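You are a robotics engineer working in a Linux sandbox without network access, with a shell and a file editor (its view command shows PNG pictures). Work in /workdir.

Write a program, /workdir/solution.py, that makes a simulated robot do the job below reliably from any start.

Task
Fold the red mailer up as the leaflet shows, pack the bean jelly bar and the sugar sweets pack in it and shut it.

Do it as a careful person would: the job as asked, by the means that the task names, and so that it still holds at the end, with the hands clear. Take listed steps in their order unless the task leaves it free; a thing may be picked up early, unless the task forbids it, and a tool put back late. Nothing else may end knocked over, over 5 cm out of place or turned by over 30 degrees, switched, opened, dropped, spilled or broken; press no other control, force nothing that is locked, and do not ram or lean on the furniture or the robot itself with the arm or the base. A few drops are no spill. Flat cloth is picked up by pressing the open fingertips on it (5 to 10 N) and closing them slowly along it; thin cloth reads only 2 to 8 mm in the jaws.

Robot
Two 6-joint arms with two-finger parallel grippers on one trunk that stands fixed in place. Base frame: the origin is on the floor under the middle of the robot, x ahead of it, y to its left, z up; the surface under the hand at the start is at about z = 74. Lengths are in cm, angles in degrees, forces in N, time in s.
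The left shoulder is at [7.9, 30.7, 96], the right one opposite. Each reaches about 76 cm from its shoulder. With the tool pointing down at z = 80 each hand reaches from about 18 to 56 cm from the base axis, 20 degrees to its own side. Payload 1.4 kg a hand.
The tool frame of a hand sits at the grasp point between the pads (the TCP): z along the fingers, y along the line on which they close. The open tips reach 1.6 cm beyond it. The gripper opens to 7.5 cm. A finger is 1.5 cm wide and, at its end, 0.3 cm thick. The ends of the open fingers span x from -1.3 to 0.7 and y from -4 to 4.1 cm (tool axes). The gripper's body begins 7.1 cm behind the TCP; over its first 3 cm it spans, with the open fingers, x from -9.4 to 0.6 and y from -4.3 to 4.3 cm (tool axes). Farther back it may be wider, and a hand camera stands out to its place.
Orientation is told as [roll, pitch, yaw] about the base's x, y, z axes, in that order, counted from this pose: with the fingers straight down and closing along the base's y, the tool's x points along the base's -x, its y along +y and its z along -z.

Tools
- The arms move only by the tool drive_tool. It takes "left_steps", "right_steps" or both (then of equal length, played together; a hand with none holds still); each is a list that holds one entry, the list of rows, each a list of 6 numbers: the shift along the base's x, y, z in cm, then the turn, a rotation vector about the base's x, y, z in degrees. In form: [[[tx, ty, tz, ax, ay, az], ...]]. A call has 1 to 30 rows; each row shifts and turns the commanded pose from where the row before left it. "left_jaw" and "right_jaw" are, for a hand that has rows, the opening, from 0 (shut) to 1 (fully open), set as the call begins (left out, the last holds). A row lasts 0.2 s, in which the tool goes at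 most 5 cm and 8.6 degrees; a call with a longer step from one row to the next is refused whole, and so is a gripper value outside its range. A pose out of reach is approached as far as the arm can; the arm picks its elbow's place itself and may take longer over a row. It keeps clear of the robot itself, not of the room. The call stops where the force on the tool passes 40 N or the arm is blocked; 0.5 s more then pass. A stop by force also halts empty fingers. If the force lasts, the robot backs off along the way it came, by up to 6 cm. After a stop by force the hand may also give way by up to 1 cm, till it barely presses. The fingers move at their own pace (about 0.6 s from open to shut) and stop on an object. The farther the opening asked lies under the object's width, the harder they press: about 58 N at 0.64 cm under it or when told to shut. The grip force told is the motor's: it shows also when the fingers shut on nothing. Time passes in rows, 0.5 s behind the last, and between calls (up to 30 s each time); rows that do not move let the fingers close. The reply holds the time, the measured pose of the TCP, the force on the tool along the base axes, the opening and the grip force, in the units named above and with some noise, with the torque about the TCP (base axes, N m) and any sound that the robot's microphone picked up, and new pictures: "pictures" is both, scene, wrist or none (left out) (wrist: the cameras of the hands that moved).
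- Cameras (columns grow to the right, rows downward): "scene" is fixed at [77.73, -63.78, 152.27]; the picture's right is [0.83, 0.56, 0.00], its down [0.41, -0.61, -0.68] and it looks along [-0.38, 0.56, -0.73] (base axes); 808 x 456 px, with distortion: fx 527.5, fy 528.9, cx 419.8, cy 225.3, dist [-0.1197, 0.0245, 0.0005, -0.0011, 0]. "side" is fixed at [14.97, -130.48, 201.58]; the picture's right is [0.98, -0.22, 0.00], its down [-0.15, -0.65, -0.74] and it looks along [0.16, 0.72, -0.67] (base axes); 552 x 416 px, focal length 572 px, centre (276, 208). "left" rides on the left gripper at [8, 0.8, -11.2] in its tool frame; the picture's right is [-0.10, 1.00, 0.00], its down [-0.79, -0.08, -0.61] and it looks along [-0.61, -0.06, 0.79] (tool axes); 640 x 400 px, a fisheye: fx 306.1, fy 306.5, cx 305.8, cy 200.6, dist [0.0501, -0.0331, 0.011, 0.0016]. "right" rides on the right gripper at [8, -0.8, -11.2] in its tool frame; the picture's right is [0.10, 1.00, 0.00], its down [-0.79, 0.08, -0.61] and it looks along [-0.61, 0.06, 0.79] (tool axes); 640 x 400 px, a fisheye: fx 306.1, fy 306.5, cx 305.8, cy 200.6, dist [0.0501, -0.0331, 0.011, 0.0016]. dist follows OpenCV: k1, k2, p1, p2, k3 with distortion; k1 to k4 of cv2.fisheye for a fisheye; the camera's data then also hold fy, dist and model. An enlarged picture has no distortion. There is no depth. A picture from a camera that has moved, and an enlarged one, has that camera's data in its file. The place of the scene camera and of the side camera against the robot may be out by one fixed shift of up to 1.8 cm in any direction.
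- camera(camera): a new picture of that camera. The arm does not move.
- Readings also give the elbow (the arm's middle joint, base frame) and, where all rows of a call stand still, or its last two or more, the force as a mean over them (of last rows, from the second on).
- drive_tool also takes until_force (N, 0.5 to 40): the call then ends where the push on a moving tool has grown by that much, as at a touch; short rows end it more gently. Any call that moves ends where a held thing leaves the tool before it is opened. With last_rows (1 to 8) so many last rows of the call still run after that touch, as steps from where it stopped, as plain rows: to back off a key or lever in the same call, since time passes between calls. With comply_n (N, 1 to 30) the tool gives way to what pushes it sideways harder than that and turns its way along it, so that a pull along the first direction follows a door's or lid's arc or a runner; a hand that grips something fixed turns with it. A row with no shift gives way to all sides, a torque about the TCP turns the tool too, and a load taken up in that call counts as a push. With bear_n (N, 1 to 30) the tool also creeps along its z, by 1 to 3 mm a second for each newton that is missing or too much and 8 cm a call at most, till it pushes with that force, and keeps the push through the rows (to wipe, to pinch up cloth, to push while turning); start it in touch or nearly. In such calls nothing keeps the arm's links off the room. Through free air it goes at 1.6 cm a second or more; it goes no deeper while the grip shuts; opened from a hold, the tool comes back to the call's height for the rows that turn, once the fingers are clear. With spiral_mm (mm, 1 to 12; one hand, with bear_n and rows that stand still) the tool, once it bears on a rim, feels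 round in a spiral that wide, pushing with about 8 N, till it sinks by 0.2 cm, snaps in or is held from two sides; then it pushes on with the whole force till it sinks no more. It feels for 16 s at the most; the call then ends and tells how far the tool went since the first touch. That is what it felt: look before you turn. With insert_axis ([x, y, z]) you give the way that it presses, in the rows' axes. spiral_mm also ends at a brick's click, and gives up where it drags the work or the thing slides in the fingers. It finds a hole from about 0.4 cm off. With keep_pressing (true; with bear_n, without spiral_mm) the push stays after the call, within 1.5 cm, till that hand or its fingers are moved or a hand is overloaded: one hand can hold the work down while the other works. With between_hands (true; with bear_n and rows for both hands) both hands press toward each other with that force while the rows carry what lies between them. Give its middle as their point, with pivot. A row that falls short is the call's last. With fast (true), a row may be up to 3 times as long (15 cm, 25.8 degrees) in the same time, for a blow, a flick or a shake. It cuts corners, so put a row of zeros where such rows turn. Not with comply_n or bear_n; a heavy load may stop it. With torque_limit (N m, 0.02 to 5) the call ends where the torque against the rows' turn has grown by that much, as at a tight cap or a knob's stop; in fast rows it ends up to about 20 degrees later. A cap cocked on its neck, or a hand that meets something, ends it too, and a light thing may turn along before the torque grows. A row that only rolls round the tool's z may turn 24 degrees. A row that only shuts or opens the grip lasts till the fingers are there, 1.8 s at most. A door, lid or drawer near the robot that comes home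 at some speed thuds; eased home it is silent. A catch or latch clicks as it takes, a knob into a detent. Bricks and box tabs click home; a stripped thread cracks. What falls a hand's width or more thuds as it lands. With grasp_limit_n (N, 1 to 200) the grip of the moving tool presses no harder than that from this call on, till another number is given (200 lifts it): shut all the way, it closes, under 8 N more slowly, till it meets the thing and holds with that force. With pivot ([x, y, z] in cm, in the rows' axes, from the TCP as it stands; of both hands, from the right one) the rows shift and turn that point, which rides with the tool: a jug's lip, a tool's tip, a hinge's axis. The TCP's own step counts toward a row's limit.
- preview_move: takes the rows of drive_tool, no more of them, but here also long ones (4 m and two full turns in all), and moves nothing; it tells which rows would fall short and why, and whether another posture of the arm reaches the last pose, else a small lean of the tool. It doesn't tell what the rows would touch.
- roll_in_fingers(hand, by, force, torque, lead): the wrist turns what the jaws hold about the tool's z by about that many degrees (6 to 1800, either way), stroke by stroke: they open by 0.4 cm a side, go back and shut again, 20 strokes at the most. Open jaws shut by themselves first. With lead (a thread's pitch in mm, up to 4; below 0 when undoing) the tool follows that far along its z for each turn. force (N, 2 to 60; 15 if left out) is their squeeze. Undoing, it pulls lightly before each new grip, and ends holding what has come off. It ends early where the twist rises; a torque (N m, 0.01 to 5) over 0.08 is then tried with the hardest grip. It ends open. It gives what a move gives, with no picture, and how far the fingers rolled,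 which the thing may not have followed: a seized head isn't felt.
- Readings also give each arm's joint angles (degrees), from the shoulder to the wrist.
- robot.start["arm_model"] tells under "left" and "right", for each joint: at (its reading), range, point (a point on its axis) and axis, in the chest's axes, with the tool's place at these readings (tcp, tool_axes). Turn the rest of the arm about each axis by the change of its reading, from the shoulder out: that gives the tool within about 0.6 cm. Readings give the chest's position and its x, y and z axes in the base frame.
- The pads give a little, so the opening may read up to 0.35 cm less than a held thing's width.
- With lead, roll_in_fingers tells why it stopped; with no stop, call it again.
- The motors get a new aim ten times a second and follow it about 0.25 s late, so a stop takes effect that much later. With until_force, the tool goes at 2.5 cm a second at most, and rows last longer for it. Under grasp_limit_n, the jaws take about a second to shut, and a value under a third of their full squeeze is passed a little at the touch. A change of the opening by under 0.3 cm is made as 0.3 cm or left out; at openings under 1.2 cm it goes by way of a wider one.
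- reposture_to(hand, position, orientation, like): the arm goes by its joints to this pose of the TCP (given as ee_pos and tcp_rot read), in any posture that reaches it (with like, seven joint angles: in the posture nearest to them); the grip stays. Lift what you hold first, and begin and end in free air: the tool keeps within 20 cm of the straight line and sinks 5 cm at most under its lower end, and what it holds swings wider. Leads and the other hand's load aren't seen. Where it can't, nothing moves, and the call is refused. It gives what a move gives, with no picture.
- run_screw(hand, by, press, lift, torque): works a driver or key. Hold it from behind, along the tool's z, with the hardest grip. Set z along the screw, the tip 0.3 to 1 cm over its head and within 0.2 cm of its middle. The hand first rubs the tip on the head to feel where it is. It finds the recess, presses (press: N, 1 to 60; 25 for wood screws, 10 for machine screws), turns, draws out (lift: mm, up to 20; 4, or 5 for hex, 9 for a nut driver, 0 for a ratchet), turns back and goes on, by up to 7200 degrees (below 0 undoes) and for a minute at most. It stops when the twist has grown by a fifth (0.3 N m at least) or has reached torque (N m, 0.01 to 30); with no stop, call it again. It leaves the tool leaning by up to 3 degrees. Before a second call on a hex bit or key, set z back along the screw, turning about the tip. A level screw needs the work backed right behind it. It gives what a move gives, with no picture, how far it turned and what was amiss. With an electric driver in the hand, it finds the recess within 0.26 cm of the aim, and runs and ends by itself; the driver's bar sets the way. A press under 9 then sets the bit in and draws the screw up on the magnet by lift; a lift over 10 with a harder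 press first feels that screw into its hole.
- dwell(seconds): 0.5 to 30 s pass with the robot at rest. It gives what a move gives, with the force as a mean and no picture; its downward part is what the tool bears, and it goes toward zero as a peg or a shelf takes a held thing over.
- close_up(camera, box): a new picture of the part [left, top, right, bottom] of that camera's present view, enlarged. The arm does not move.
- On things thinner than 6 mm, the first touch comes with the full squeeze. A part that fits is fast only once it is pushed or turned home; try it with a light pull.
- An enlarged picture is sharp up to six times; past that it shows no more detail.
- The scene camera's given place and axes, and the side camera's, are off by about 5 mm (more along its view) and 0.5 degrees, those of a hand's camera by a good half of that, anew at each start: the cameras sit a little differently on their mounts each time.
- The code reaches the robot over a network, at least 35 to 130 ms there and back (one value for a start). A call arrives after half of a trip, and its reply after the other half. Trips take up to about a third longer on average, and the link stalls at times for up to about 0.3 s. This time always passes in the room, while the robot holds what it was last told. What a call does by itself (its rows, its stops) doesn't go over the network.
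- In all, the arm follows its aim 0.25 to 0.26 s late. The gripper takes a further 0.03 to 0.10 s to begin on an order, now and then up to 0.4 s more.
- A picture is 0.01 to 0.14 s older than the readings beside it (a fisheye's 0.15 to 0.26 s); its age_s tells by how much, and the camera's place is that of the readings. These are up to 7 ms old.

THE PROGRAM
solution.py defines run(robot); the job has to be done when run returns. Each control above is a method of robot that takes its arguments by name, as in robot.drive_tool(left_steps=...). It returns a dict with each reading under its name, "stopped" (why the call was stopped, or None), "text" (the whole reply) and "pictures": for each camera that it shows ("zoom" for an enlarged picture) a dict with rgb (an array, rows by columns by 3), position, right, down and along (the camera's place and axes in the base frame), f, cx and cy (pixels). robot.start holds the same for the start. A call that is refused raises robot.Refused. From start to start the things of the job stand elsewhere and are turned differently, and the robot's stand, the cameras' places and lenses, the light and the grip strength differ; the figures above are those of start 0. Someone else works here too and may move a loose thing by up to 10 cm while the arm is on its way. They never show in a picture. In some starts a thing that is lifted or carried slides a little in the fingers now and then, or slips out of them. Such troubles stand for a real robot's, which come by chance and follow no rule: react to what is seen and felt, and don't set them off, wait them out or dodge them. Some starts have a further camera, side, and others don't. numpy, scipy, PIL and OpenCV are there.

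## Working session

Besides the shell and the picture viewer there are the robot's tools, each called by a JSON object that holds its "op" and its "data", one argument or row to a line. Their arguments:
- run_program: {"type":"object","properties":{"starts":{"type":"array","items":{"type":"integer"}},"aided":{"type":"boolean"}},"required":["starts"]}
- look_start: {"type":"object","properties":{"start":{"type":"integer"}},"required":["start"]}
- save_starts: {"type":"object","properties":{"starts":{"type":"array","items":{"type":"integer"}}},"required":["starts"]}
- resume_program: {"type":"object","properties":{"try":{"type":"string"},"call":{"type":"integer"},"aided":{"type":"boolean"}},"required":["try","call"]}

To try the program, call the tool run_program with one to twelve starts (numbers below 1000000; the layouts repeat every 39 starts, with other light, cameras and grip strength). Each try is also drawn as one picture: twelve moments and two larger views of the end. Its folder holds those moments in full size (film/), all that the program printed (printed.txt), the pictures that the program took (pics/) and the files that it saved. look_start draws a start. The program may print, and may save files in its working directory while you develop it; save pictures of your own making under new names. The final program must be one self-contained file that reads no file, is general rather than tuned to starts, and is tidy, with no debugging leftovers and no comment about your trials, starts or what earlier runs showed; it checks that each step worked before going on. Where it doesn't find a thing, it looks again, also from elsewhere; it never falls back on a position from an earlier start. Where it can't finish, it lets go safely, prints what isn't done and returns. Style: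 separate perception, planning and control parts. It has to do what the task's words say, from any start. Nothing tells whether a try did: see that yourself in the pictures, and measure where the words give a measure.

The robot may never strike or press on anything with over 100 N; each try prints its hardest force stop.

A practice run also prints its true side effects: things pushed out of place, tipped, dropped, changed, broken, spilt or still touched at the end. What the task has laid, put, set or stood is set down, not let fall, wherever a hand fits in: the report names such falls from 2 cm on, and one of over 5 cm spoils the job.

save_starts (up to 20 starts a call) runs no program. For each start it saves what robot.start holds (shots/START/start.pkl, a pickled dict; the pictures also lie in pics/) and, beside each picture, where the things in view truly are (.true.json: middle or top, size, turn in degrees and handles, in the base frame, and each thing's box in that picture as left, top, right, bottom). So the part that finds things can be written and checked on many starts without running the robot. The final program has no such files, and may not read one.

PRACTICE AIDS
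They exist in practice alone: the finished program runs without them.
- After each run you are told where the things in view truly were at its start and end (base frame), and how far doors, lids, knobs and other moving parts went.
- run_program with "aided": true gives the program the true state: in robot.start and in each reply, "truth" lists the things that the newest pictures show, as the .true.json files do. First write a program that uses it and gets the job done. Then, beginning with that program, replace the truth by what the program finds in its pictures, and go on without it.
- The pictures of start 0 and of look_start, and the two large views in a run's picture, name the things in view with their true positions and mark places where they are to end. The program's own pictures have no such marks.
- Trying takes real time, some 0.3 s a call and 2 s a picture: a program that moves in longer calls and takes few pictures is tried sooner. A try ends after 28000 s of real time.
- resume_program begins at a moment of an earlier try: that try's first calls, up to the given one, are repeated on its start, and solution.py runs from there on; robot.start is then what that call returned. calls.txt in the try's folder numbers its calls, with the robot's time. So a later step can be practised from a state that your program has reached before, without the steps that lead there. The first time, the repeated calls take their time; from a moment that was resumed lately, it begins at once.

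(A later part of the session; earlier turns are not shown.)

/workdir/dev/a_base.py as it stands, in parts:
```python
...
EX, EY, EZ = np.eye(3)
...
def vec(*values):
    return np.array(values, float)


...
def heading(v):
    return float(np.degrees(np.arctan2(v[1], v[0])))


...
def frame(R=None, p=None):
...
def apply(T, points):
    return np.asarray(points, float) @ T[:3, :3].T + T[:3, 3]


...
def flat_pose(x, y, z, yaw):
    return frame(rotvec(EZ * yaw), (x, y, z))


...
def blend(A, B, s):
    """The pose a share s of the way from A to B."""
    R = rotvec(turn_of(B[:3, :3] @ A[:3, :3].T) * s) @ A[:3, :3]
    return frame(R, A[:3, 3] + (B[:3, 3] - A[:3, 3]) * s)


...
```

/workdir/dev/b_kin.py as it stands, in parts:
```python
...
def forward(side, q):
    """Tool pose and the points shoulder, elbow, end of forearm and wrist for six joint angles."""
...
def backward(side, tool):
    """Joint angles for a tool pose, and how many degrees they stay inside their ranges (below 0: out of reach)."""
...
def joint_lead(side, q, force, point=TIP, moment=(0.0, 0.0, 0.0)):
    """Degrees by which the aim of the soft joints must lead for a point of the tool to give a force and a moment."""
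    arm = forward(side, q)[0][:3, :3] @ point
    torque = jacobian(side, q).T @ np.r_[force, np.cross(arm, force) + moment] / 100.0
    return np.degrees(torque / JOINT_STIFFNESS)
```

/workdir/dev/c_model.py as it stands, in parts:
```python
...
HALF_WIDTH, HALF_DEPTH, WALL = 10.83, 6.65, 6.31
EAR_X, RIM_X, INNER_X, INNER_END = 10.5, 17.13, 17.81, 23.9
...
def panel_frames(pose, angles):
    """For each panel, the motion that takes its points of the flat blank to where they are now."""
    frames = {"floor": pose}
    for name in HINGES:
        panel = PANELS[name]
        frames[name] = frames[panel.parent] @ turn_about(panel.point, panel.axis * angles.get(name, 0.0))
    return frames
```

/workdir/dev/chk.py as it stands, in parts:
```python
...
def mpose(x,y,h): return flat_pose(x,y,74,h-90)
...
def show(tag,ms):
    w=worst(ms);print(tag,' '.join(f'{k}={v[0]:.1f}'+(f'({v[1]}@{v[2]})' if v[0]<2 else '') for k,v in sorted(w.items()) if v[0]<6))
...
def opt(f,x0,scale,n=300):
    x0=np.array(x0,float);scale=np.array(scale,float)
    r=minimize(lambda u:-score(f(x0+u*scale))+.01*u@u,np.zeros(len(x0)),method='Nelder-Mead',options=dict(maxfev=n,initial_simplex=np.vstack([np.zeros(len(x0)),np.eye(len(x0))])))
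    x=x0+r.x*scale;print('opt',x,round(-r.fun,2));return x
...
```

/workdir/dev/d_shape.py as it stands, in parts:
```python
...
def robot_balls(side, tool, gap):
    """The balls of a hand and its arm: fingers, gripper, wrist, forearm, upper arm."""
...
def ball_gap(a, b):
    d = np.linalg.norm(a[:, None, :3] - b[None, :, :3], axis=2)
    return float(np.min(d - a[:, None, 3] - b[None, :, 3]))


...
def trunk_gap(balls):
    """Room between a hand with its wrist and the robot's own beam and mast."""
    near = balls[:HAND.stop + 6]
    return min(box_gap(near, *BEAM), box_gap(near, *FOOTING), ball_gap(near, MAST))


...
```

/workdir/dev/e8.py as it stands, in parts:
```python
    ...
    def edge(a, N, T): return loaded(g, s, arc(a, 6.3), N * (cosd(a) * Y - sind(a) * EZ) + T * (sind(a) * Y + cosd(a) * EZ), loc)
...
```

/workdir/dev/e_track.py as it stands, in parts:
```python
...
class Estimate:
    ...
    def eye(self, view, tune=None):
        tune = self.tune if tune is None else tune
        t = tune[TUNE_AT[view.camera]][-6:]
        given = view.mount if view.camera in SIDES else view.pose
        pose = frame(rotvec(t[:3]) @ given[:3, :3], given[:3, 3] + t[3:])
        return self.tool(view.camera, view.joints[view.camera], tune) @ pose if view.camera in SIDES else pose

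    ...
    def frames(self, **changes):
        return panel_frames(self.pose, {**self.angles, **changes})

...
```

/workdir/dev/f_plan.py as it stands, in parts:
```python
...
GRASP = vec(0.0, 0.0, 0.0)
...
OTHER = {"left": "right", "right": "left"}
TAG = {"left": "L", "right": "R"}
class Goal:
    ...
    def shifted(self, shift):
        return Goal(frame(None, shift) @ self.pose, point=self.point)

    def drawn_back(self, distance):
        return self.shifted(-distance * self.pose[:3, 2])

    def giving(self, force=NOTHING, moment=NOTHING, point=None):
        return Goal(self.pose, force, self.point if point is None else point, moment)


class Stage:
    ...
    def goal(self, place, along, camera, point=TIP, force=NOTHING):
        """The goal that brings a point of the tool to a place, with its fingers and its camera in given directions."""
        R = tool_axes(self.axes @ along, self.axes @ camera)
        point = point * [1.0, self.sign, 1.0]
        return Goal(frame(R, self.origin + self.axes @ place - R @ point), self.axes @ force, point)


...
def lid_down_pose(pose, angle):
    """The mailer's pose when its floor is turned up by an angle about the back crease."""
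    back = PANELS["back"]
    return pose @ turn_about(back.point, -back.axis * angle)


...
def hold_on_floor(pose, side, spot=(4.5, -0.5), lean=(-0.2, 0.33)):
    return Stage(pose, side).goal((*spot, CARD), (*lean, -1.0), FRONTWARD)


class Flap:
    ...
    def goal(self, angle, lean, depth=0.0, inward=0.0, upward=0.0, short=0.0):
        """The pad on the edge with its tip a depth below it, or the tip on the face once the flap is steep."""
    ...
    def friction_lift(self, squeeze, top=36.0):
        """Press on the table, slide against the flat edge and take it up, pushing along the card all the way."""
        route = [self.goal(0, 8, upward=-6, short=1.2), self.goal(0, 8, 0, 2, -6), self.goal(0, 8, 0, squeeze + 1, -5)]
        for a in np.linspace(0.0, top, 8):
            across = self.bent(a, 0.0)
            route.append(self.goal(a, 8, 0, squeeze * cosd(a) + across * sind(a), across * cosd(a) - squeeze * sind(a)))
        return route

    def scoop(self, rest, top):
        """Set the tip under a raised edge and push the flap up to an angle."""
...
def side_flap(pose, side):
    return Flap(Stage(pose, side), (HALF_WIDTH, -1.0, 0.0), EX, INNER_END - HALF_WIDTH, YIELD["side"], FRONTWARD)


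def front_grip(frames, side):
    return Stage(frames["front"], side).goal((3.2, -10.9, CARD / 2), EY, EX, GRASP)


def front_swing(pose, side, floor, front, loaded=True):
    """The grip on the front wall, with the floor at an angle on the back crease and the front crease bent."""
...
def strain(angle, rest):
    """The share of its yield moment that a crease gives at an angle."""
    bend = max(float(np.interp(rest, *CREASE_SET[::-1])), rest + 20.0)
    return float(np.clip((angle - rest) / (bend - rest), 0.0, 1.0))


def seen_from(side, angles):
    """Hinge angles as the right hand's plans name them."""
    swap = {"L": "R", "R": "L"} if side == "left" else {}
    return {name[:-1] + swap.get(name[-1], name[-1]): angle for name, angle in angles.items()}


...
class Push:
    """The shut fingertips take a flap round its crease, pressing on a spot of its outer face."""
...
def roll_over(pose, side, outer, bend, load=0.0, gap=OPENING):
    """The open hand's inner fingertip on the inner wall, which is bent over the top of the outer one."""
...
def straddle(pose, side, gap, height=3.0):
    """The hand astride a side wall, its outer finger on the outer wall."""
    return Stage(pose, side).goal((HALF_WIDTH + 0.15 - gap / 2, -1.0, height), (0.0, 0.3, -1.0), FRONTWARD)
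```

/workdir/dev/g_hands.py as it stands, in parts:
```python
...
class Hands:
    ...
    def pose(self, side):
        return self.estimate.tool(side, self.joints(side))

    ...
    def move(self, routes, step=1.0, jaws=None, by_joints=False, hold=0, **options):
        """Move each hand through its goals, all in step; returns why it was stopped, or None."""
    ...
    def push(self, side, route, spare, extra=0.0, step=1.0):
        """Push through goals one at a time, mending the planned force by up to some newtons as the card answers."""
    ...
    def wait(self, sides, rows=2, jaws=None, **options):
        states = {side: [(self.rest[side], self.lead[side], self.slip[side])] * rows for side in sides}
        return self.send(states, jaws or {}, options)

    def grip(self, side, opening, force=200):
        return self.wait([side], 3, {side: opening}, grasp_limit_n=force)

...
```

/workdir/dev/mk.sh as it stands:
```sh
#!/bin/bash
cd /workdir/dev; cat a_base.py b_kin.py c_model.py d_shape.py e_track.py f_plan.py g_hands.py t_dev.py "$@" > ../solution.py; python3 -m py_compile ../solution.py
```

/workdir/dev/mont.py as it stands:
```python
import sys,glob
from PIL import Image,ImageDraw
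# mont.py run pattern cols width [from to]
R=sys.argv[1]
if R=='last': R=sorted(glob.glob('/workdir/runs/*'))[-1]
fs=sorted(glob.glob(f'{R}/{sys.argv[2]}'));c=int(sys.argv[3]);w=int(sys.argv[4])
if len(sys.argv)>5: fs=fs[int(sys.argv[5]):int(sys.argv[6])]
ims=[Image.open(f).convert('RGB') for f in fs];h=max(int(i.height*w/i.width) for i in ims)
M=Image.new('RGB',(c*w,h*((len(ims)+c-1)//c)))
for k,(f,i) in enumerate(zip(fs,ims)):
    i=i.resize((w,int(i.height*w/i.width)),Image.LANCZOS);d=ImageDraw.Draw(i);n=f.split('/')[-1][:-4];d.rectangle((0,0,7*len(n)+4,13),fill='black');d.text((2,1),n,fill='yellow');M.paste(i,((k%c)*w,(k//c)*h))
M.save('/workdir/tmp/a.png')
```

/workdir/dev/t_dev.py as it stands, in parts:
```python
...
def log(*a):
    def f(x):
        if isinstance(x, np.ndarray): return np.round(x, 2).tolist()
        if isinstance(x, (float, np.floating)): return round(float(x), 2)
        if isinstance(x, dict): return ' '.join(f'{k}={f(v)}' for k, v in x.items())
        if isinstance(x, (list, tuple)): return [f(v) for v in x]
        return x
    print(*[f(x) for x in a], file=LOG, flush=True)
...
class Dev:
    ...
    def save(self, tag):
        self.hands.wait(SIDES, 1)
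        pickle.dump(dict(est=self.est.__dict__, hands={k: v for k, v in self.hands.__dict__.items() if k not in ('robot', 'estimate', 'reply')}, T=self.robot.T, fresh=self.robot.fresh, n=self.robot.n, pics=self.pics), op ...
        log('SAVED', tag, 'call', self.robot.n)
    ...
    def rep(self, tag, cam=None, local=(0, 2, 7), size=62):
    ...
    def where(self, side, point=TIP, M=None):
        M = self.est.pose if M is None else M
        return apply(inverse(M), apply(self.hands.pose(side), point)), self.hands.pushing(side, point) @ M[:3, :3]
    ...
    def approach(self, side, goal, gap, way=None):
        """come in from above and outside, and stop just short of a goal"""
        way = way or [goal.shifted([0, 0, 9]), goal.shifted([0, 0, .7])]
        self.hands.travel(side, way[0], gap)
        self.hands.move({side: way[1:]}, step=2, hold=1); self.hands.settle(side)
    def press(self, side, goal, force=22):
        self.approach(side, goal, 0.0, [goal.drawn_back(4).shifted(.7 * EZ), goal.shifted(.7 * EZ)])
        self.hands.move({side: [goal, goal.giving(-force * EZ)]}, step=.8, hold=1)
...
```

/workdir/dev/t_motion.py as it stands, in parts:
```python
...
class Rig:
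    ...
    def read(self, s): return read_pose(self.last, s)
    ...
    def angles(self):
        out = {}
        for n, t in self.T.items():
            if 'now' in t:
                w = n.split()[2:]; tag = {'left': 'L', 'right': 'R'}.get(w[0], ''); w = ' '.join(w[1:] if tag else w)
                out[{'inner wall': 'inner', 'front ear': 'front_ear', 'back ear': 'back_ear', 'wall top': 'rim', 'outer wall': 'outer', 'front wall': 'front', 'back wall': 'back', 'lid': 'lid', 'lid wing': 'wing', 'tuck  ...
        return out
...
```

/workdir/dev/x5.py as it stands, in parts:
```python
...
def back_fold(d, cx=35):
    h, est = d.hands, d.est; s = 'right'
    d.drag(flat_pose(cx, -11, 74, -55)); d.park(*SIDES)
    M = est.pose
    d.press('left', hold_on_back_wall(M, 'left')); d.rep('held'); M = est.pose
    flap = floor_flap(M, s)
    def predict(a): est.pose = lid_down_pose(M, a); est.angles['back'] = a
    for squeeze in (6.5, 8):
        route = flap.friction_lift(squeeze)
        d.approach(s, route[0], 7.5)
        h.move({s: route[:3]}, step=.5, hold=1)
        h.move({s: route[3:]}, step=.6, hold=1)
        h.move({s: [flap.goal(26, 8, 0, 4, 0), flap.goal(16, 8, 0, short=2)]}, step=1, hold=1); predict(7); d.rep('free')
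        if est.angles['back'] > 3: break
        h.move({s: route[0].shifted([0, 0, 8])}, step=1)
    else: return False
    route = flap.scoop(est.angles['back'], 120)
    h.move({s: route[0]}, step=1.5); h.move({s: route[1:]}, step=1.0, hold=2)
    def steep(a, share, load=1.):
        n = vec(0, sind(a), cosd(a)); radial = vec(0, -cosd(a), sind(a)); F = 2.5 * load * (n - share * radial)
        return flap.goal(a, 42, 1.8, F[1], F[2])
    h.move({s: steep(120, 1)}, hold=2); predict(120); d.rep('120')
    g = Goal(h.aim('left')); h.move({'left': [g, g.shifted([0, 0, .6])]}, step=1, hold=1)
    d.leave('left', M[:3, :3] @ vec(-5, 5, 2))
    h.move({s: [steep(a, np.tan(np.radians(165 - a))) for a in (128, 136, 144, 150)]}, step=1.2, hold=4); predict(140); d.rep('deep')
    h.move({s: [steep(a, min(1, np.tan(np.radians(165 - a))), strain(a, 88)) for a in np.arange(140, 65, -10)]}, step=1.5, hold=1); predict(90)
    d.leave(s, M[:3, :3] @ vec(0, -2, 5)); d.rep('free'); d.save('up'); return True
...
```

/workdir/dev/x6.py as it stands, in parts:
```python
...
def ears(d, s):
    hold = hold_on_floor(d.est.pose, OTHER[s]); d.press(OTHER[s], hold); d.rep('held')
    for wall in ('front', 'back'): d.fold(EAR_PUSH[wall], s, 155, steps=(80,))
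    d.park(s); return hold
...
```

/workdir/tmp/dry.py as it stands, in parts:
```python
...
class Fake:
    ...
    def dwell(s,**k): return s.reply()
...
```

View /workdir/tmp/a.png

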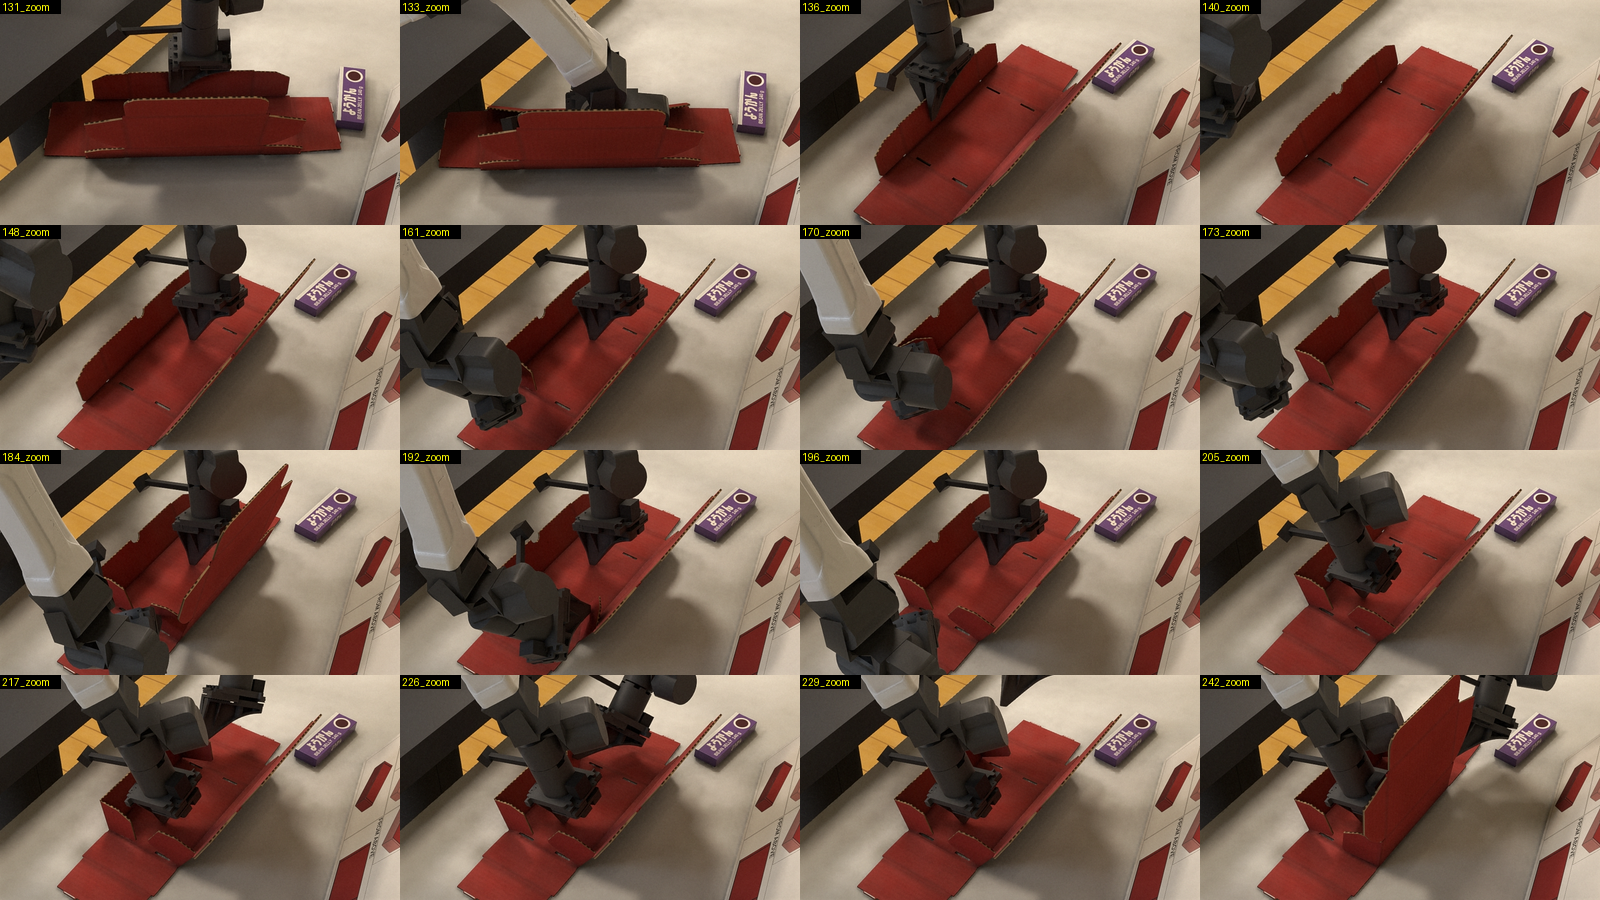

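```bash
cd /workdir; sed -i 's/^CREASE_SET = .*/CREASE_SET = (0.0, 20.0, 34.0, 100.0, 170.0), (0.0, 5.0, 14.0, 54.0, 90.0)/' dev/f_plan.py
cat > dev/x7.py <<'EOF'
def side_up(d, s):
    h, est = d.hands, d.est; T = TAG[s]; d.watch = ('outer' + T, 'rim' + T, 'inner' + T)
    d.press(OTHER[s], hold_on_floor(est.pose, OTHER[s])); d.rep('held'); M = est.pose
    flap = side_flap(M, s)
    for squeeze in (5.5, 7):
        route = flap.friction_lift(squeeze)
        d.approach(s, route[0], 7.5)
        h.move({s: route[:3]}, step=.5, hold=1)
        h.move({s: route[3:]}, step=.6, hold=1)
        h.move({s: [flap.goal(26, 8, 0, 4, 0), flap.goal(16, 8, 0, short=2)]}, step=1, hold=1); est.angles['outer' + T] = 12; d.rep('free')
        if est.angles['outer' + T] > 3: break
        h.move({s: route[0].shifted([0, 0, 8])}, step=1)
    else: return False
    route = flap.scoop(est.angles['outer' + T], 92)
    h.move({s: route[0]}, step=1.5); h.move({s: route[1:]}, step=1.0, hold=2); d.rep('scooped')
    h.move({s: [flap.goal(a, 45, 1.8) for a in (80, 65, 50, 40)] + [flap.goal(40, 45, 1.8).drawn_back(6)]}, step=1.5); est.angles['outer' + T] = 48; d.rep('free'); d.save('side' + T)
    return True
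def roll(d, s):
    h, est = d.hands, d.est; T = TAG[s]; M = est.pose; a0 = est.angles['outer' + T]; d.watch = ('outer' + T, 'rim' + T, 'inner' + T)
    G = roll_over(M, s, a0 - 12, 0); d.approach(s, G, 7.5, [G.drawn_back(4), G])
    e = 0
    for arc in (((a0, 0, .1), (65, 6, .4), (80, 12, .8), (91, 18, .8), (92, 30, .8)), ((92, 45, .8), (92, 60, .8), (92, 75, .8), (92, 90, .8)), ((92, 105, .8), (92, 118, .8), (92, 130, .8))):
        route = [roll_over(M, s, *a) for a in arc]; e = h.push(s, route, 5, e); d.rep(f'roll {arc[-1]}', local=(0, 0, 5), size=45); log('    ', d.where(s, route[-1].point, M), e)
        if e is None: return
    d.save('rolled' + T)
    for gap in (6, 4.5, 3, 2, 1.0):
        h.move({s: straddle(M, s, gap, 3.6).giving(-4 * EZ)}, jaws={s: gap}, step=1, hold=1, grasp_limit_n=25); d.rep(f'gap {gap}', local=(0, 0, 5), size=45); log('    ', h.gap(s), d.where(s, GRASP, M))
    d.save('squeezed' + T)
def run(robot):
    d = Dev(robot, '/workdir/runs/028_start0/ears.pkl')
    if side_up(d, 'right'): roll(d, 'right')
EOF
dev/mk.sh x7.py; python3 tmp/dry.py 0
```

```text
calls 46 rows 181
```

{"op": "resume_program", "data": {
  "try": "028_start0",
  "call": 218,
  "aided": true
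}}

```text
start 0: the program ran to its end; ended at 379 s after 22 calls; force stops 0; side effects: gift is still touched; picture: runs/029_start0/film.png
truly, at the start (base frame, cm): red mailer middle [33.7, -12.4, 74.1], turned -80.0 degrees; bean jelly bar middle [48.9, 19.3, 74.9], turned 72.0 degrees; red mailer inside top [34.1, -12.3, 74.3], turned -80.0 degrees; sugar sweets pack middle [55.3, -33.0, 74.9], turned 94.0 degrees; red mailer right inner wall middle [37.3, -33.0, 74.1], turned to 0.0 degrees (shut 90.0, open 0.0); red mailer right front ear middle [26.5, -27.4, 74.1], turned to -0.0 degrees (shut 90.0, open 0.0); red mailer right wall top middle [36.7, -29.6, 74.1], turned to 0.0 degrees (shut 90.0, open 0.0); red mailer right outer wall middle [36.1, -26.2, 74.1], turned to 0.0 degrees (shut 90.0, open 0.0); red mailer left inner wall middle [30.0, 8.2, 74.1], turned to 0.0 degrees (shut 90.0, open 0.0); red mailer left wall top middle [30.6, 4.8, 74.1], turned to 0.0 degrees (shut 90.0, open 0.0); red mailer right back ear middle [45.5, -24.0, 74.1], turned to 0.0 degrees (shut 90.0, open 0.0); red mailer left outer wall middle [31.2, 1.4, 74.1], turned to 0.0 degrees (shut 90.0, open 0.0); red mailer left back ear middle [40.9, 2.5, 74.1], turned to 0.0 degrees (shut 90.0, open 0.0); red mailer front wall middle [24.0, -14.1, 74.1], turned to 0.0 degrees (shut 90.0, open 0.0)
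truly, at the end (base frame, cm): red mailer middle [38.9, -0.4, 74.1], turned -91.0 degrees; bean jelly bar middle [51.8, 28.6, 74.9], turned 83.0 degrees; red mailer inside top [39.3, -0.5, 74.3], turned -91.0 degrees; sugar sweets pack middle [55.3, -33.0, 74.9], turned 94.0 degrees; red mailer left front ear middle [33.8, 10.5, 78.1], turned to 82.9 degrees (shut 90.0, open 0.0); red mailer right inner wall middle [38.6, -21.1, 75.5], turned to 0.7 degrees (shut 90.0, open 0.0); red mailer front wall middle [31.0, -0.4, 77.0], turned to 66.1 degrees (shut 90.0, open 0.0); red mailer left back ear middle [44.7, 10.2, 78.3], turned to 85.5 degrees (shut 90.0, open 0.0); red mailer left outer wall middle [39.0, 13.6, 74.2], turned to 0.5 degrees (shut 90.0, open 0.0); red mailer back wall middle [47.2, -0.5, 76.9], turned to 59.0 degrees (shut 90.0, open 0.0); red mailer right wall top middle [38.7, -17.9, 74.3], turned to 19.7 degrees (shut 90.0, open 0.0); red mailer right outer wall middle [38.7, -14.4, 74.2], turned to 0.0 degrees (shut 90.0, open 0.0); red mailer left wall top middle [39.1, 17.0, 74.2], turned to -0.1 degrees (shut 90.0, open 0.0); red mailer right front ear middle [33.6, -11.2, 78.1], turned to 83.5 degrees (shut 90.0, open 0.0); red mailer right back ear middle [44.4, -11.4, 78.3], turned to 82.3 degrees (shut 90.0, open 0.0); red mailer left inner wall middle [39.1, 20.5, 74.2], turned to 0.0 degrees (shut 90.0, open 0.0)
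truly, parts that move: red mailer right inner wall turns from 90 (shut) to 0 (open) degrees: 0 at the start, -1.6 to 14.4 on the way, 0.7 at the end; red mailer right front ear turns from 90 (shut) to 0 (open) degrees: -0 at the start, -6.5 to 157.4 on the way, 83.5 at the end; red mailer right wall top turns from 90 (shut) to 0 (open) degrees: 0 at the start, 0 to 45.6 on the way, 19.7 at the end; red mailer right outer wall turns from 90 (shut) to 0 (open) degrees: 0 at the start, -0.1 to 11.7 on the way, 0 at the end; red mailer left inner wall turns from 90 (shut) to 0 (open) degrees: 0 at the start, 0 to 0 on the way, 0 at the end; red mailer left wall top turns from 90 (shut) to 0 (open) degrees: 0 at the start, -0.1 to 0 on the way, -0.1 at the end; red mailer right back ear turns from 90 (shut) to 0 (open) degrees: 0 at the start, -0.7 to 155.2 on the way, 82.3 at the end; red mailer left outer wall turns from 90 (shut) to 0 (open) degrees: 0 at the start, -0.1 to 0.7 on the way, 0.5 at the end
```

```bash
cd /workdir; cat $(ls -d runs/* | tail -1)/log.txt; python3 dev/mont.py last 'pics/*zoom.png' 4 400 -12 99
```

```text
[224] held (unseen ['rimR', 'innerR']): [38.9, -0.4, 74.0, -0.6, 0.0] front=66.1 back=59.0 lid=5.8 front_earR=83.5 back_earR=82.3 front_earL=82.9 back_earL=85.5
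[230] free: [38.9, -0.4, 74.0, -0.5, 0.0] rimR=3.4 innerR=-1.6
[239] free: [38.9, -0.4, 74.0, -0.5, 0.0] rimR=19.7 innerR=0.7
```

View /workdir/tmp/a.png

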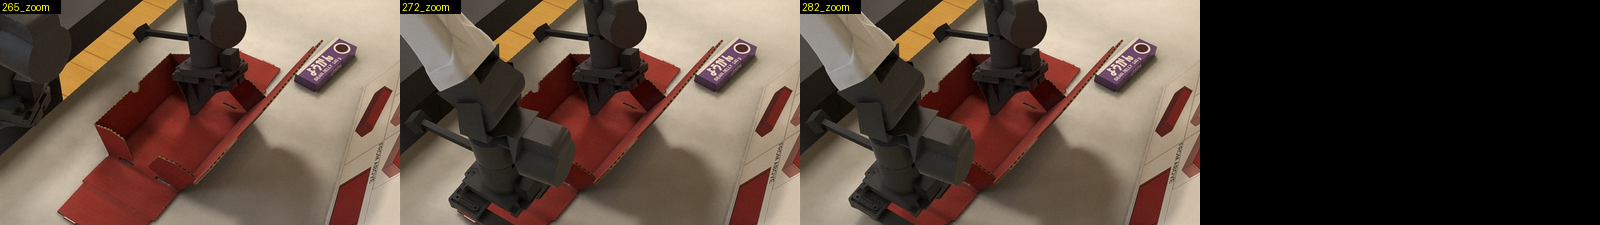

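```bash
cd /workdir; python3 - <<'EOF'
s=open('dev/x7.py').read()
s=s.replace("        if est.angles['outer' + T] > 3: break\n","""        edge = apply(panel_frames(np.eye(4), seen_from(s, est.angles))['innerR'], (INNER_END, 0, 0)); rest = heading([edge[0] - HALF_WIDTH, edge[2]])
        if rest > 4: break
""").replace("flap.scoop(est.angles['outer' + T], 92)","flap.scoop(rest, 100)").replace("for squeeze in (5.5, 7)","for squeeze in (6.5, 8)")
s=s.replace("G = roll_over(M, s, a0 - 12, 0);","b0 = est.angles['rim' + T] + est.angles['inner' + T]; G = roll_over(M, s, a0 - 12, b0);").replace("((a0, 0, .1), (65, 6, .4), (80, 12, .8), (91, 18, .8), (92, 30, .8)), ((92, 45, .8), (92, 60, .8),","((a0, b0, .1), (65, b0 + 6, .4), (80, b0 + 12, .8), (91, b0 + 18, .8)), ((92, max(b0 + 25, 45), .8), (92, 60, .8),")
open('dev/x7.py','w').write(s)
EOF
dev/mk.sh x7.py; python3 tmp/dry.py 0
```

```text
calls 45 rows 184
```

{"op": "resume_program", "data": {
  "try": "028_start0",
  "call": 218,
  "aided": true
}}

```text
start 0: the program ran to its end; ended at 413 s after 55 calls; force stops 0; side effects: gift is still touched; gift right side is still touched; gift right roll is still touched; gift right inner is still touched; picture: runs/030_start0/film.png
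truly, at the start (base frame, cm): red mailer middle [33.7, -12.4, 74.1], turned -80.0 degrees; bean jelly bar middle [48.9, 19.3, 74.9], turned 72.0 degrees; red mailer inside top [34.1, -12.3, 74.3], turned -80.0 degrees; sugar sweets pack middle [55.3, -33.0, 74.9], turned 94.0 degrees; red mailer right inner wall middle [37.3, -33.0, 74.1], turned to 0.0 degrees (shut 90.0, open 0.0); red mailer right front ear middle [26.5, -27.4, 74.1], turned to -0.0 degrees (shut 90.0, open 0.0); red mailer right wall top middle [36.7, -29.6, 74.1], turned to 0.0 degrees (shut 90.0, open 0.0); red mailer right outer wall middle [36.1, -26.2, 74.1], turned to 0.0 degrees (shut 90.0, open 0.0); red mailer left inner wall middle [30.0, 8.2, 74.1], turned to 0.0 degrees (shut 90.0, open 0.0); red mailer left wall top middle [30.6, 4.8, 74.1], turned to 0.0 degrees (shut 90.0, open 0.0); red mailer right back ear middle [45.5, -24.0, 74.1], turned to 0.0 degrees (shut 90.0, open 0.0); red mailer left outer wall middle [31.2, 1.4, 74.1], turned to 0.0 degrees (shut 90.0, open 0.0); red mailer left back ear middle [40.9, 2.5, 74.1], turned to 0.0 degrees (shut 90.0, open 0.0); red mailer front wall middle [24.0, -14.1, 74.1], turned to 0.0 degrees (shut 90.0, open 0.0)
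truly, at the end (base frame, cm): red mailer middle [38.9, -0.4, 74.1], turned -91.0 degrees; bean jelly bar middle [51.8, 28.6, 74.9], turned 83.0 degrees; red mailer inside top [39.3, -0.4, 74.3], turned -91.0 degrees; sugar sweets pack middle [55.3, -33.0, 74.9], turned 94.0 degrees; red mailer right wall top middle [38.8, -9.0, 80.3], turned to 45.4 degrees (shut 90.0, open 0.0); red mailer right inner wall middle [38.8, -5.6, 79.8], turned to 37.1 degrees (shut 90.0, open 0.0); red mailer right outer wall middle [38.8, -10.3, 77.2], turned to 108.5 degrees (shut 90.0, open 0.0); red mailer right front ear middle [32.1, -8.3, 77.5], turned to 150.3 degrees (shut 90.0, open 0.0); red mailer left front ear middle [33.7, 10.5, 78.2], turned to 82.9 degrees (shut 90.0, open 0.0); red mailer front wall middle [30.9, -0.4, 77.0], turned to 63.9 degrees (shut 90.0, open 0.0); red mailer left back ear middle [44.4, 10.2, 78.2], turned to 85.5 degrees (shut 90.0, open 0.0); red mailer right back ear middle [45.5, -8.4, 77.5], turned to 150.2 degrees (shut 90.0, open 0.0); red mailer left outer wall middle [39.0, 13.6, 74.2], turned to 0.5 degrees (shut 90.0, open 0.0); red mailer back wall middle [47.0, -0.5, 77.0], turned to 63.2 degrees (shut 90.0, open 0.0); red mailer left wall top middle [39.1, 17.0, 74.2], turned to -0.1 degrees (shut 90.0, open 0.0); red mailer right lid wing middle [50.6, -12.6, 86.0], turned to 0.1 degrees (shut 90.0, open 0.0)
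truly, parts that move: red mailer right inner wall turns from 90 (shut) to 0 (open) degrees: 0 at the start, -1.6 to 37.8 on the way, 37.1 at the end; red mailer right front ear turns from 90 (shut) to 0 (open) degrees: -0 at the start, -0 to 151.2 on the way, 150.3 at the end; red mailer right wall top turns from 90 (shut) to 0 (open) degrees: 0 at the start, 0 to 48.1 on the way, 45.4 at the end; red mailer right outer wall turns from 90 (shut) to 0 (open) degrees: 0 at the start, 0 to 109.1 on the way, 108.5 at the end; red mailer left inner wall turns from 90 (shut) to 0 (open) degrees: 0 at the start, 0 to 0 on the way, 0 at the end; red mailer left wall top turns from 90 (shut) to 0 (open) degrees: 0 at the start, -0.1 to 0 on the way, -0.1 at the end; red mailer right back ear turns from 90 (shut) to 0 (open) degrees: 0 at the start, 0 to 151 on the way, 150.2 at the end; red mailer left outer wall turns from 90 (shut) to 0 (open) degrees: 0 at the start, 0 to 0.6 on the way, 0.5 at the end
```

```bash
cd /workdir; cat $(ls -d runs/* | tail -1)/log.txt; python3 dev/mont.py last 'pics/*zoom.png' 4 400 -8 99
```

```text
[224] held (unseen ['rimR', 'innerR']): [38.9, -0.4, 74.0, -0.5, 0.0] front=66.1 back=59.0 lid=5.8 front_earR=83.5 back_earR=82.3 front_earL=82.9 back_earL=85.5
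[230] free: [38.9, -0.4, 74.0, -0.5, 0.0] rimR=7.8 innerR=-1.6
[238] free: [38.9, -0.4, 74.0, -0.5, 0.0] outerR=1.5 rimR=19.1 innerR=0.9
[241] scooped: [38.9, -0.4, 74.0, -0.5, 0.0] front_earR=87.2 back_earR=88.9 outerR=84.9 rimR=32.8 innerR=6.8
[243] free: [38.9, -0.4, 74.0, -0.5, 0.0] front_earR=83.5 back_earR=82.4 outerR=40.5 rimR=19.8 innerR=1.4
SAVED sideR call 244
[252] roll (91, 39.2, 0.8): [38.9, -0.4, 74.0, -0.5, 0.0] front_earR=100.1 back_earR=101.3 outerR=92.8 rimR=32.0 innerR=6.9
     [[7.95, -1.31, 10.27], [-2.51, 0.03, -2.08]] -0.84
[257] roll (92, 90, 0.8): [38.9, -0.4, 74.0, -0.5, 0.0] front=67.7 back=62.9 front_earR=139.2 back_earR=130.0 outerR=103.7 rimR=40.4 innerR=27.5
     [[5.39, -1.19, 7.65], [-0.52, 0.75, -6.5]] 0.01
[261] roll (92, 130, 0.8): [38.9, -0.4, 74.0, -0.6, 0.0] front=64.0 back=65.6 front_earR=148.0 back_earR=148.1 outerR=108.3 rimR=46.6 innerR=33.6
     [[4.9, -1.13, 6.28], [-1.63, 2.3, -21.51]] 8.94
SAVED rolledR call 262
[264] gap 6: [38.9, -0.4, 74.0, -0.5, 0.0] back=64.0 front_earR=151.0 back_earR=150.7
     5.94 [[7.63, -1.61, 7.47], [-0.64, 2.73, -17.51]]
[266] gap 4.5: [38.9, -0.4, 74.0, -0.6, 0.0] rimR=48.1
     4.72 [[7.29, -1.46, 7.4], [1.26, 2.3, -12.37]]
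[268] gap 3: [38.9, -0.4, 74.0, -0.5, 0.0] rimR=45.0 innerR=37.3
     4.05 [[7.59, -1.39, 7.46], [2.02, 2.51, -12.79]]
[270] gap 2: [38.9, -0.4, 74.0, -0.5, 0.0] 
     3.54 [[7.83, -1.35, 7.6], [2.29, 2.65, -13.1]]
[272] gap 1.0: [38.9, -0.4, 74.0, -0.5, 0.0] 
     2.78 [[8.17, -1.27, 7.78], [2.14, 2.88, -14.71]]
SAVED squeezedR call 273
```

View /workdir/tmp/a.png

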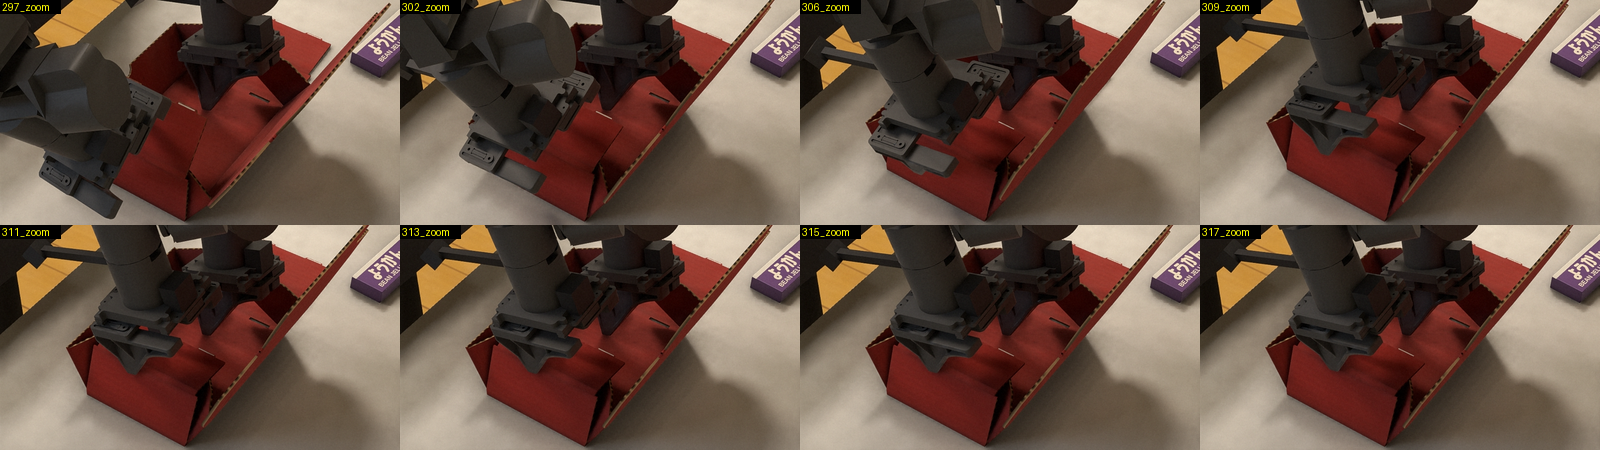

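```bash
cd /workdir; cat > dev/x8.py <<'EOF'
def run(robot):
    d = Dev(robot, '/workdir/runs/024_start0/up.pkl'); h, est = d.hands, d.est; s = 'right'; d.watch = ('front',)
    M = flat_pose(34.2, -10.5, 74, -58.9); est.pose = lid_down_pose(M, 82); est.angles.update(back=77, lid=6)
    G = front_grip(est.frames(), s)
    d.approach(s, G, 4.5, [G.drawn_back(5), G]); h.grip(s, 0, 58)
    N = flat_pose(36, 0, 74, -145); M = frame(None, vec(-2, 0, 0)) @ M
    route = [front_swing(frame(None, .4 * EZ) @ M, s, a, 0, False) for a in (80, 66, 52)] + [front_swing(M, s, 52 * (1 - u), 80 * u + 10) for u in (.1, .25, .5, .75, 1)]
    route += [front_swing(blend(M, N, u), s, 0, 90) for u in (.25, .5, .75, 1)]
    h.move({s: route}, step=1.3, hold=1); est.pose = N
    def deep(k=1, top=143): h.move({s: [front_swing(N, s, -1, a).giving(-3.3 * (k if a > 135 else 1) * EZ) for a in (105, 120, 132, top)]}, step=1.5, hold=3)
    def measure(tag):
        h.move({s: [front_swing(N, s, 0, a).giving(-3.3 * strain(a, 85) * EZ) for a in (125, 110, 95, 88)]}, step=1.5, hold=1)
        h.grip(s, 5); h.wait([s], 5); d.rep(tag); log(est.angles['front']); h.grip(s, 0, 58)
    deep(); d.rep('deep')
    for _ in range(4): d.robot.dwell(seconds=30)
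    d.rep('held'); measure('after 120 s')
    for _ in range(4):
        deep(); h.move({s: [front_swing(N, s, 0, a).giving(-3.3 * strain(a, 85) * EZ) for a in (125, 110, 95)]}, step=1.5)
    deep(); measure('after cycles')
    deep(4, 150); d.rep('forced'); log(est.angles['front']); measure('after force')
EOF
dev/mk.sh x8.py; python3 tmp/dry.py 0 | tail -3
```

```text
1 {'rslack': 0.9} ['move:925', 'travel:989', 'approach:1115', 'run:1158']
calls 39 rows 260
```

{"op": "resume_program", "data": {
  "try": "024_start0",
  "call": 93,
  "aided": true
}}

```text
start 0: the program ran to its end; ended at 368 s after 40 calls; force stops 0; side effects: gift front is still touched; picture: runs/031_start0/film.png
truly, at the start (base frame, cm): red mailer middle [33.7, -12.4, 74.1], turned -80.0 degrees; bean jelly bar middle [48.9, 19.3, 74.9], turned 72.0 degrees; red mailer inside top [34.1, -12.3, 74.3], turned -80.0 degrees; sugar sweets pack middle [55.3, -33.0, 74.9], turned 94.0 degrees; red mailer right inner wall middle [37.3, -33.0, 74.1], turned to 0.0 degrees (shut 90.0, open 0.0); red mailer right front ear middle [26.5, -27.4, 74.1], turned to -0.0 degrees (shut 90.0, open 0.0); red mailer right wall top middle [36.7, -29.6, 74.1], turned to 0.0 degrees (shut 90.0, open 0.0); red mailer right outer wall middle [36.1, -26.2, 74.1], turned to 0.0 degrees (shut 90.0, open 0.0); red mailer left inner wall middle [30.0, 8.2, 74.1], turned to 0.0 degrees (shut 90.0, open 0.0); red mailer left wall top middle [30.6, 4.8, 74.1], turned to 0.0 degrees (shut 90.0, open 0.0); red mailer right back ear middle [45.5, -24.0, 74.1], turned to 0.0 degrees (shut 90.0, open 0.0); red mailer left outer wall middle [31.2, 1.4, 74.1], turned to 0.0 degrees (shut 90.0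, open 0.0); red mailer left back ear middle [40.9, 2.5, 74.1], turned to 0.0 degrees (shut 90.0, open 0.0); red mailer front wall middle [24.0, -14.1, 74.1], turned to 0.0 degrees (shut 90.0, open 0.0)
truly, at the end (base frame, cm): red mailer middle [35.7, -0.5, 74.2], turned -145.0 degrees; bean jelly bar middle [55.0, 21.2, 74.9], turned 114.0 degrees; red mailer inside top [35.9, -0.9, 74.3], turned -145.0 degrees; sugar sweets pack middle [55.3, -33.0, 74.9], turned 94.0 degrees; red mailer front wall middle [31.8, 5.1, 77.3], turned to 87.2 degrees (shut 90.0, open 0.0); red mailer right front ear middle [20.6, -2.3, 77.2], turned to -6.9 degrees (shut 90.0, open 0.0); red mailer right outer wall middle [24.2, -8.5, 74.2], turned to 0.3 degrees (shut 90.0, open 0.0); red mailer back wall middle [40.5, -7.5, 76.7], turned to 55.3 degrees (shut 90.0, open 0.0); red mailer left front ear middle [42.7, 13.0, 77.2], turned to -6.9 degrees (shut 90.0, open 0.0); red mailer right wall top middle [21.3, -10.5, 74.2], turned to 0.0 degrees (shut 90.0, open 0.0); red mailer left outer wall middle [47.2, 7.4, 74.2], turned to 0.0 degrees (shut 90.0, open 0.0); red mailer right back ear middle [29.4, -15.1, 76.6], turned to -0.4 degrees (shut 90.0, open 0.0); red mailer right inner wall middle [18.5, -12.4, 74.2], turned to -0.0 degrees (shut 90.0, open 0.0); red mailer lid middle [43.4, -11.6, 85.0], turned to 5.7 degrees (shut 90.0, open 0.0); red mailer left wall top middle [50.1, 9.4, 74.2], turned to 0.0 degrees (shut 90.0, open 0.0); red mailer left back ear middle [51.6, 0.2, 76.6], turned to -0.5 degrees (shut 90.0, open 0.0)
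truly, parts that move: red mailer right inner wall turns from 90 (shut) to 0 (open) degrees: 0 at the start, 0 to 0 on the way, -0 at the end; red mailer right front ear turns from 90 (shut) to 0 (open) degrees: -0 at the start, -18.8 to -0 on the way, -6.9 at the end; red mailer right wall top turns from 90 (shut) to 0 (open) degrees: 0 at the start, 0 to 0 on the way, 0 at the end; red mailer right outer wall turns from 90 (shut) to 0 (open) degrees: 0 at the start, -0.1 to 0.5 on the way, 0.3 at the end; red mailer left inner wall turns from 90 (shut) to 0 (open) degrees: 0 at the start, 0 to 0 on the way, 0 at the end; red mailer left wall top turns from 90 (shut) to 0 (open) degrees: 0 at the start, -0.3 to 0 on the way, 0 at the end; red mailer right back ear turns from 90 (shut) to 0 (open) degrees: 0 at the start, -0.7 to 0 on the way, -0.4 at the end; red mailer left outer wall turns from 90 (shut) to 0 (open) degrees: 0 at the start, -0.1 to 0.5 on the way, 0 at the end
```

```bash
cd /workdir; cat $(ls -d runs/* | tail -1)/log.txt
```

```text
[102] deep: [36.0, -0.5, 74.3, -54.3, 1.8] front=139.1 back=61.5 lid=5.6 front_earR=-5.6 front_earL=-5.7
[107] held: [36.0, -0.6, 74.0, -54.6, 0.0] front=141.4 back=58.5 front_earR=-10.9 front_earL=-10.9
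[111] after 120 s: [36.1, -0.2, 74.0, -55.1, 0.0] front=84.3 front_earR=-1.0 front_earL=-1.0
84.3
[125] after cycles: [35.8, -0.4, 74.0, -55.1, 0.0] 
84.3
[128] forced: [35.8, -0.5, 74.0, -56.0, 0.0] front=146.5 back=43.6 front_earR=-18.8 front_earL=-18.8
146.5
[132] after force: [35.7, -0.5, 74.0, -55.1, 0.0] front=85.7 back=54.9 front_earR=-6.9 front_earL=-6.9
85.7
```

```bash
cd /workdir; cat > tmp/p2.py <<'EOF'
exec(open('/workdir/dev/chk.py').read())
M=mpose(39,0,0);EARS=dict(front_earR=84,front_earL=84,back_earR=84,back_earL=84)
def hold(h): return hold_on_floor(M,'left',h[:2],h[2:]).pose
def hf(h): return [measure({'left':(hold(h),0)},panel_frames(M,dict(front=f,back=b,lid=9,**EARS,**k)),{'left':['floor']}) for f,b,k in ((70,65,{}),(90,88,{}),(88,88,dict(outerL=90,rimL=90,innerL=90)))]+[{'cmd':(trunk_gap(robot_balls('left',forward('left',backward('left',hold(h))[0]+joint_lead('left',backward('left',hold(h))[0],-22*EZ))[0],0))-.5,'')}]
h=opt(hf,[4.5,-1,-.15,.45],[.3,1,.2,.2],200);show('hold',hf(h))
def route(hinge,spot,p,lo):
    P=Push(hinge,spot,1,[(lo,*p[:3]),(95,*p[3:6])]);ms=[]
    for a in (lo,65,80,95):
        base=dict(front=70,back=65,lid=9,**EARS);F=panel_frames(M,{**base,hinge:a});G=P.goal(M,'right',base,a)
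        ms.append(measure({'right':(G.pose,0)},F,{},{'right':[hinge]}));ms[-1]['hands']=(ball_gap(robot_balls('right',G.pose,0),robot_balls('left',hold(h),0))/2,'')
        ms[-1]['face']=((G.pose[:3,2]@F[hinge][:3,2]-np.interp(a,(lo,95),(-.6,-.1)))*8,'')
        if a==lo: ms.append(measure({'right':(G.drawn_back(6).pose,0)},panel_frames(M,{**base,hinge:lo+12})))
    return ms
for hinge,spot,p in (('front',(7.5,-10.7),[-.4,.3,-60,-.4,.3,-60]),('back',(8.8,10.7),[-1.4,-.2,-30,-1.2,-.2,-30])):
    f=lambda x:route(hinge,spot,x,50)
    x=opt(f,p,[.3,.3,30]*2,300);show(hinge,f(x))
EOF
python3 tmp/p2.py
```

```text
opt [ 4.39 -1.27  0.12  0.43] 1.44
hold cmd=2.1 lcard=1.8(front:26@1) ltrunk=4.6
opt [ -0.64   0.31 -42.48  -0.36   0.48 -53.92] -1.72
front face=2.1 hands=2.8 rcard=-1.3(front_earR:5@2) rslack=2.5 rtable=5.5 rtrunk=1.1(@0)
opt [ -1.29   0.24 -61.29  -1.52  -0.59 -43.29] -0.65
back face=0.8(@0) hands=4.3 rcard=-0.2(back_earR:3@0) rslack=0.8(@4) rtable=0.4(@0)
```

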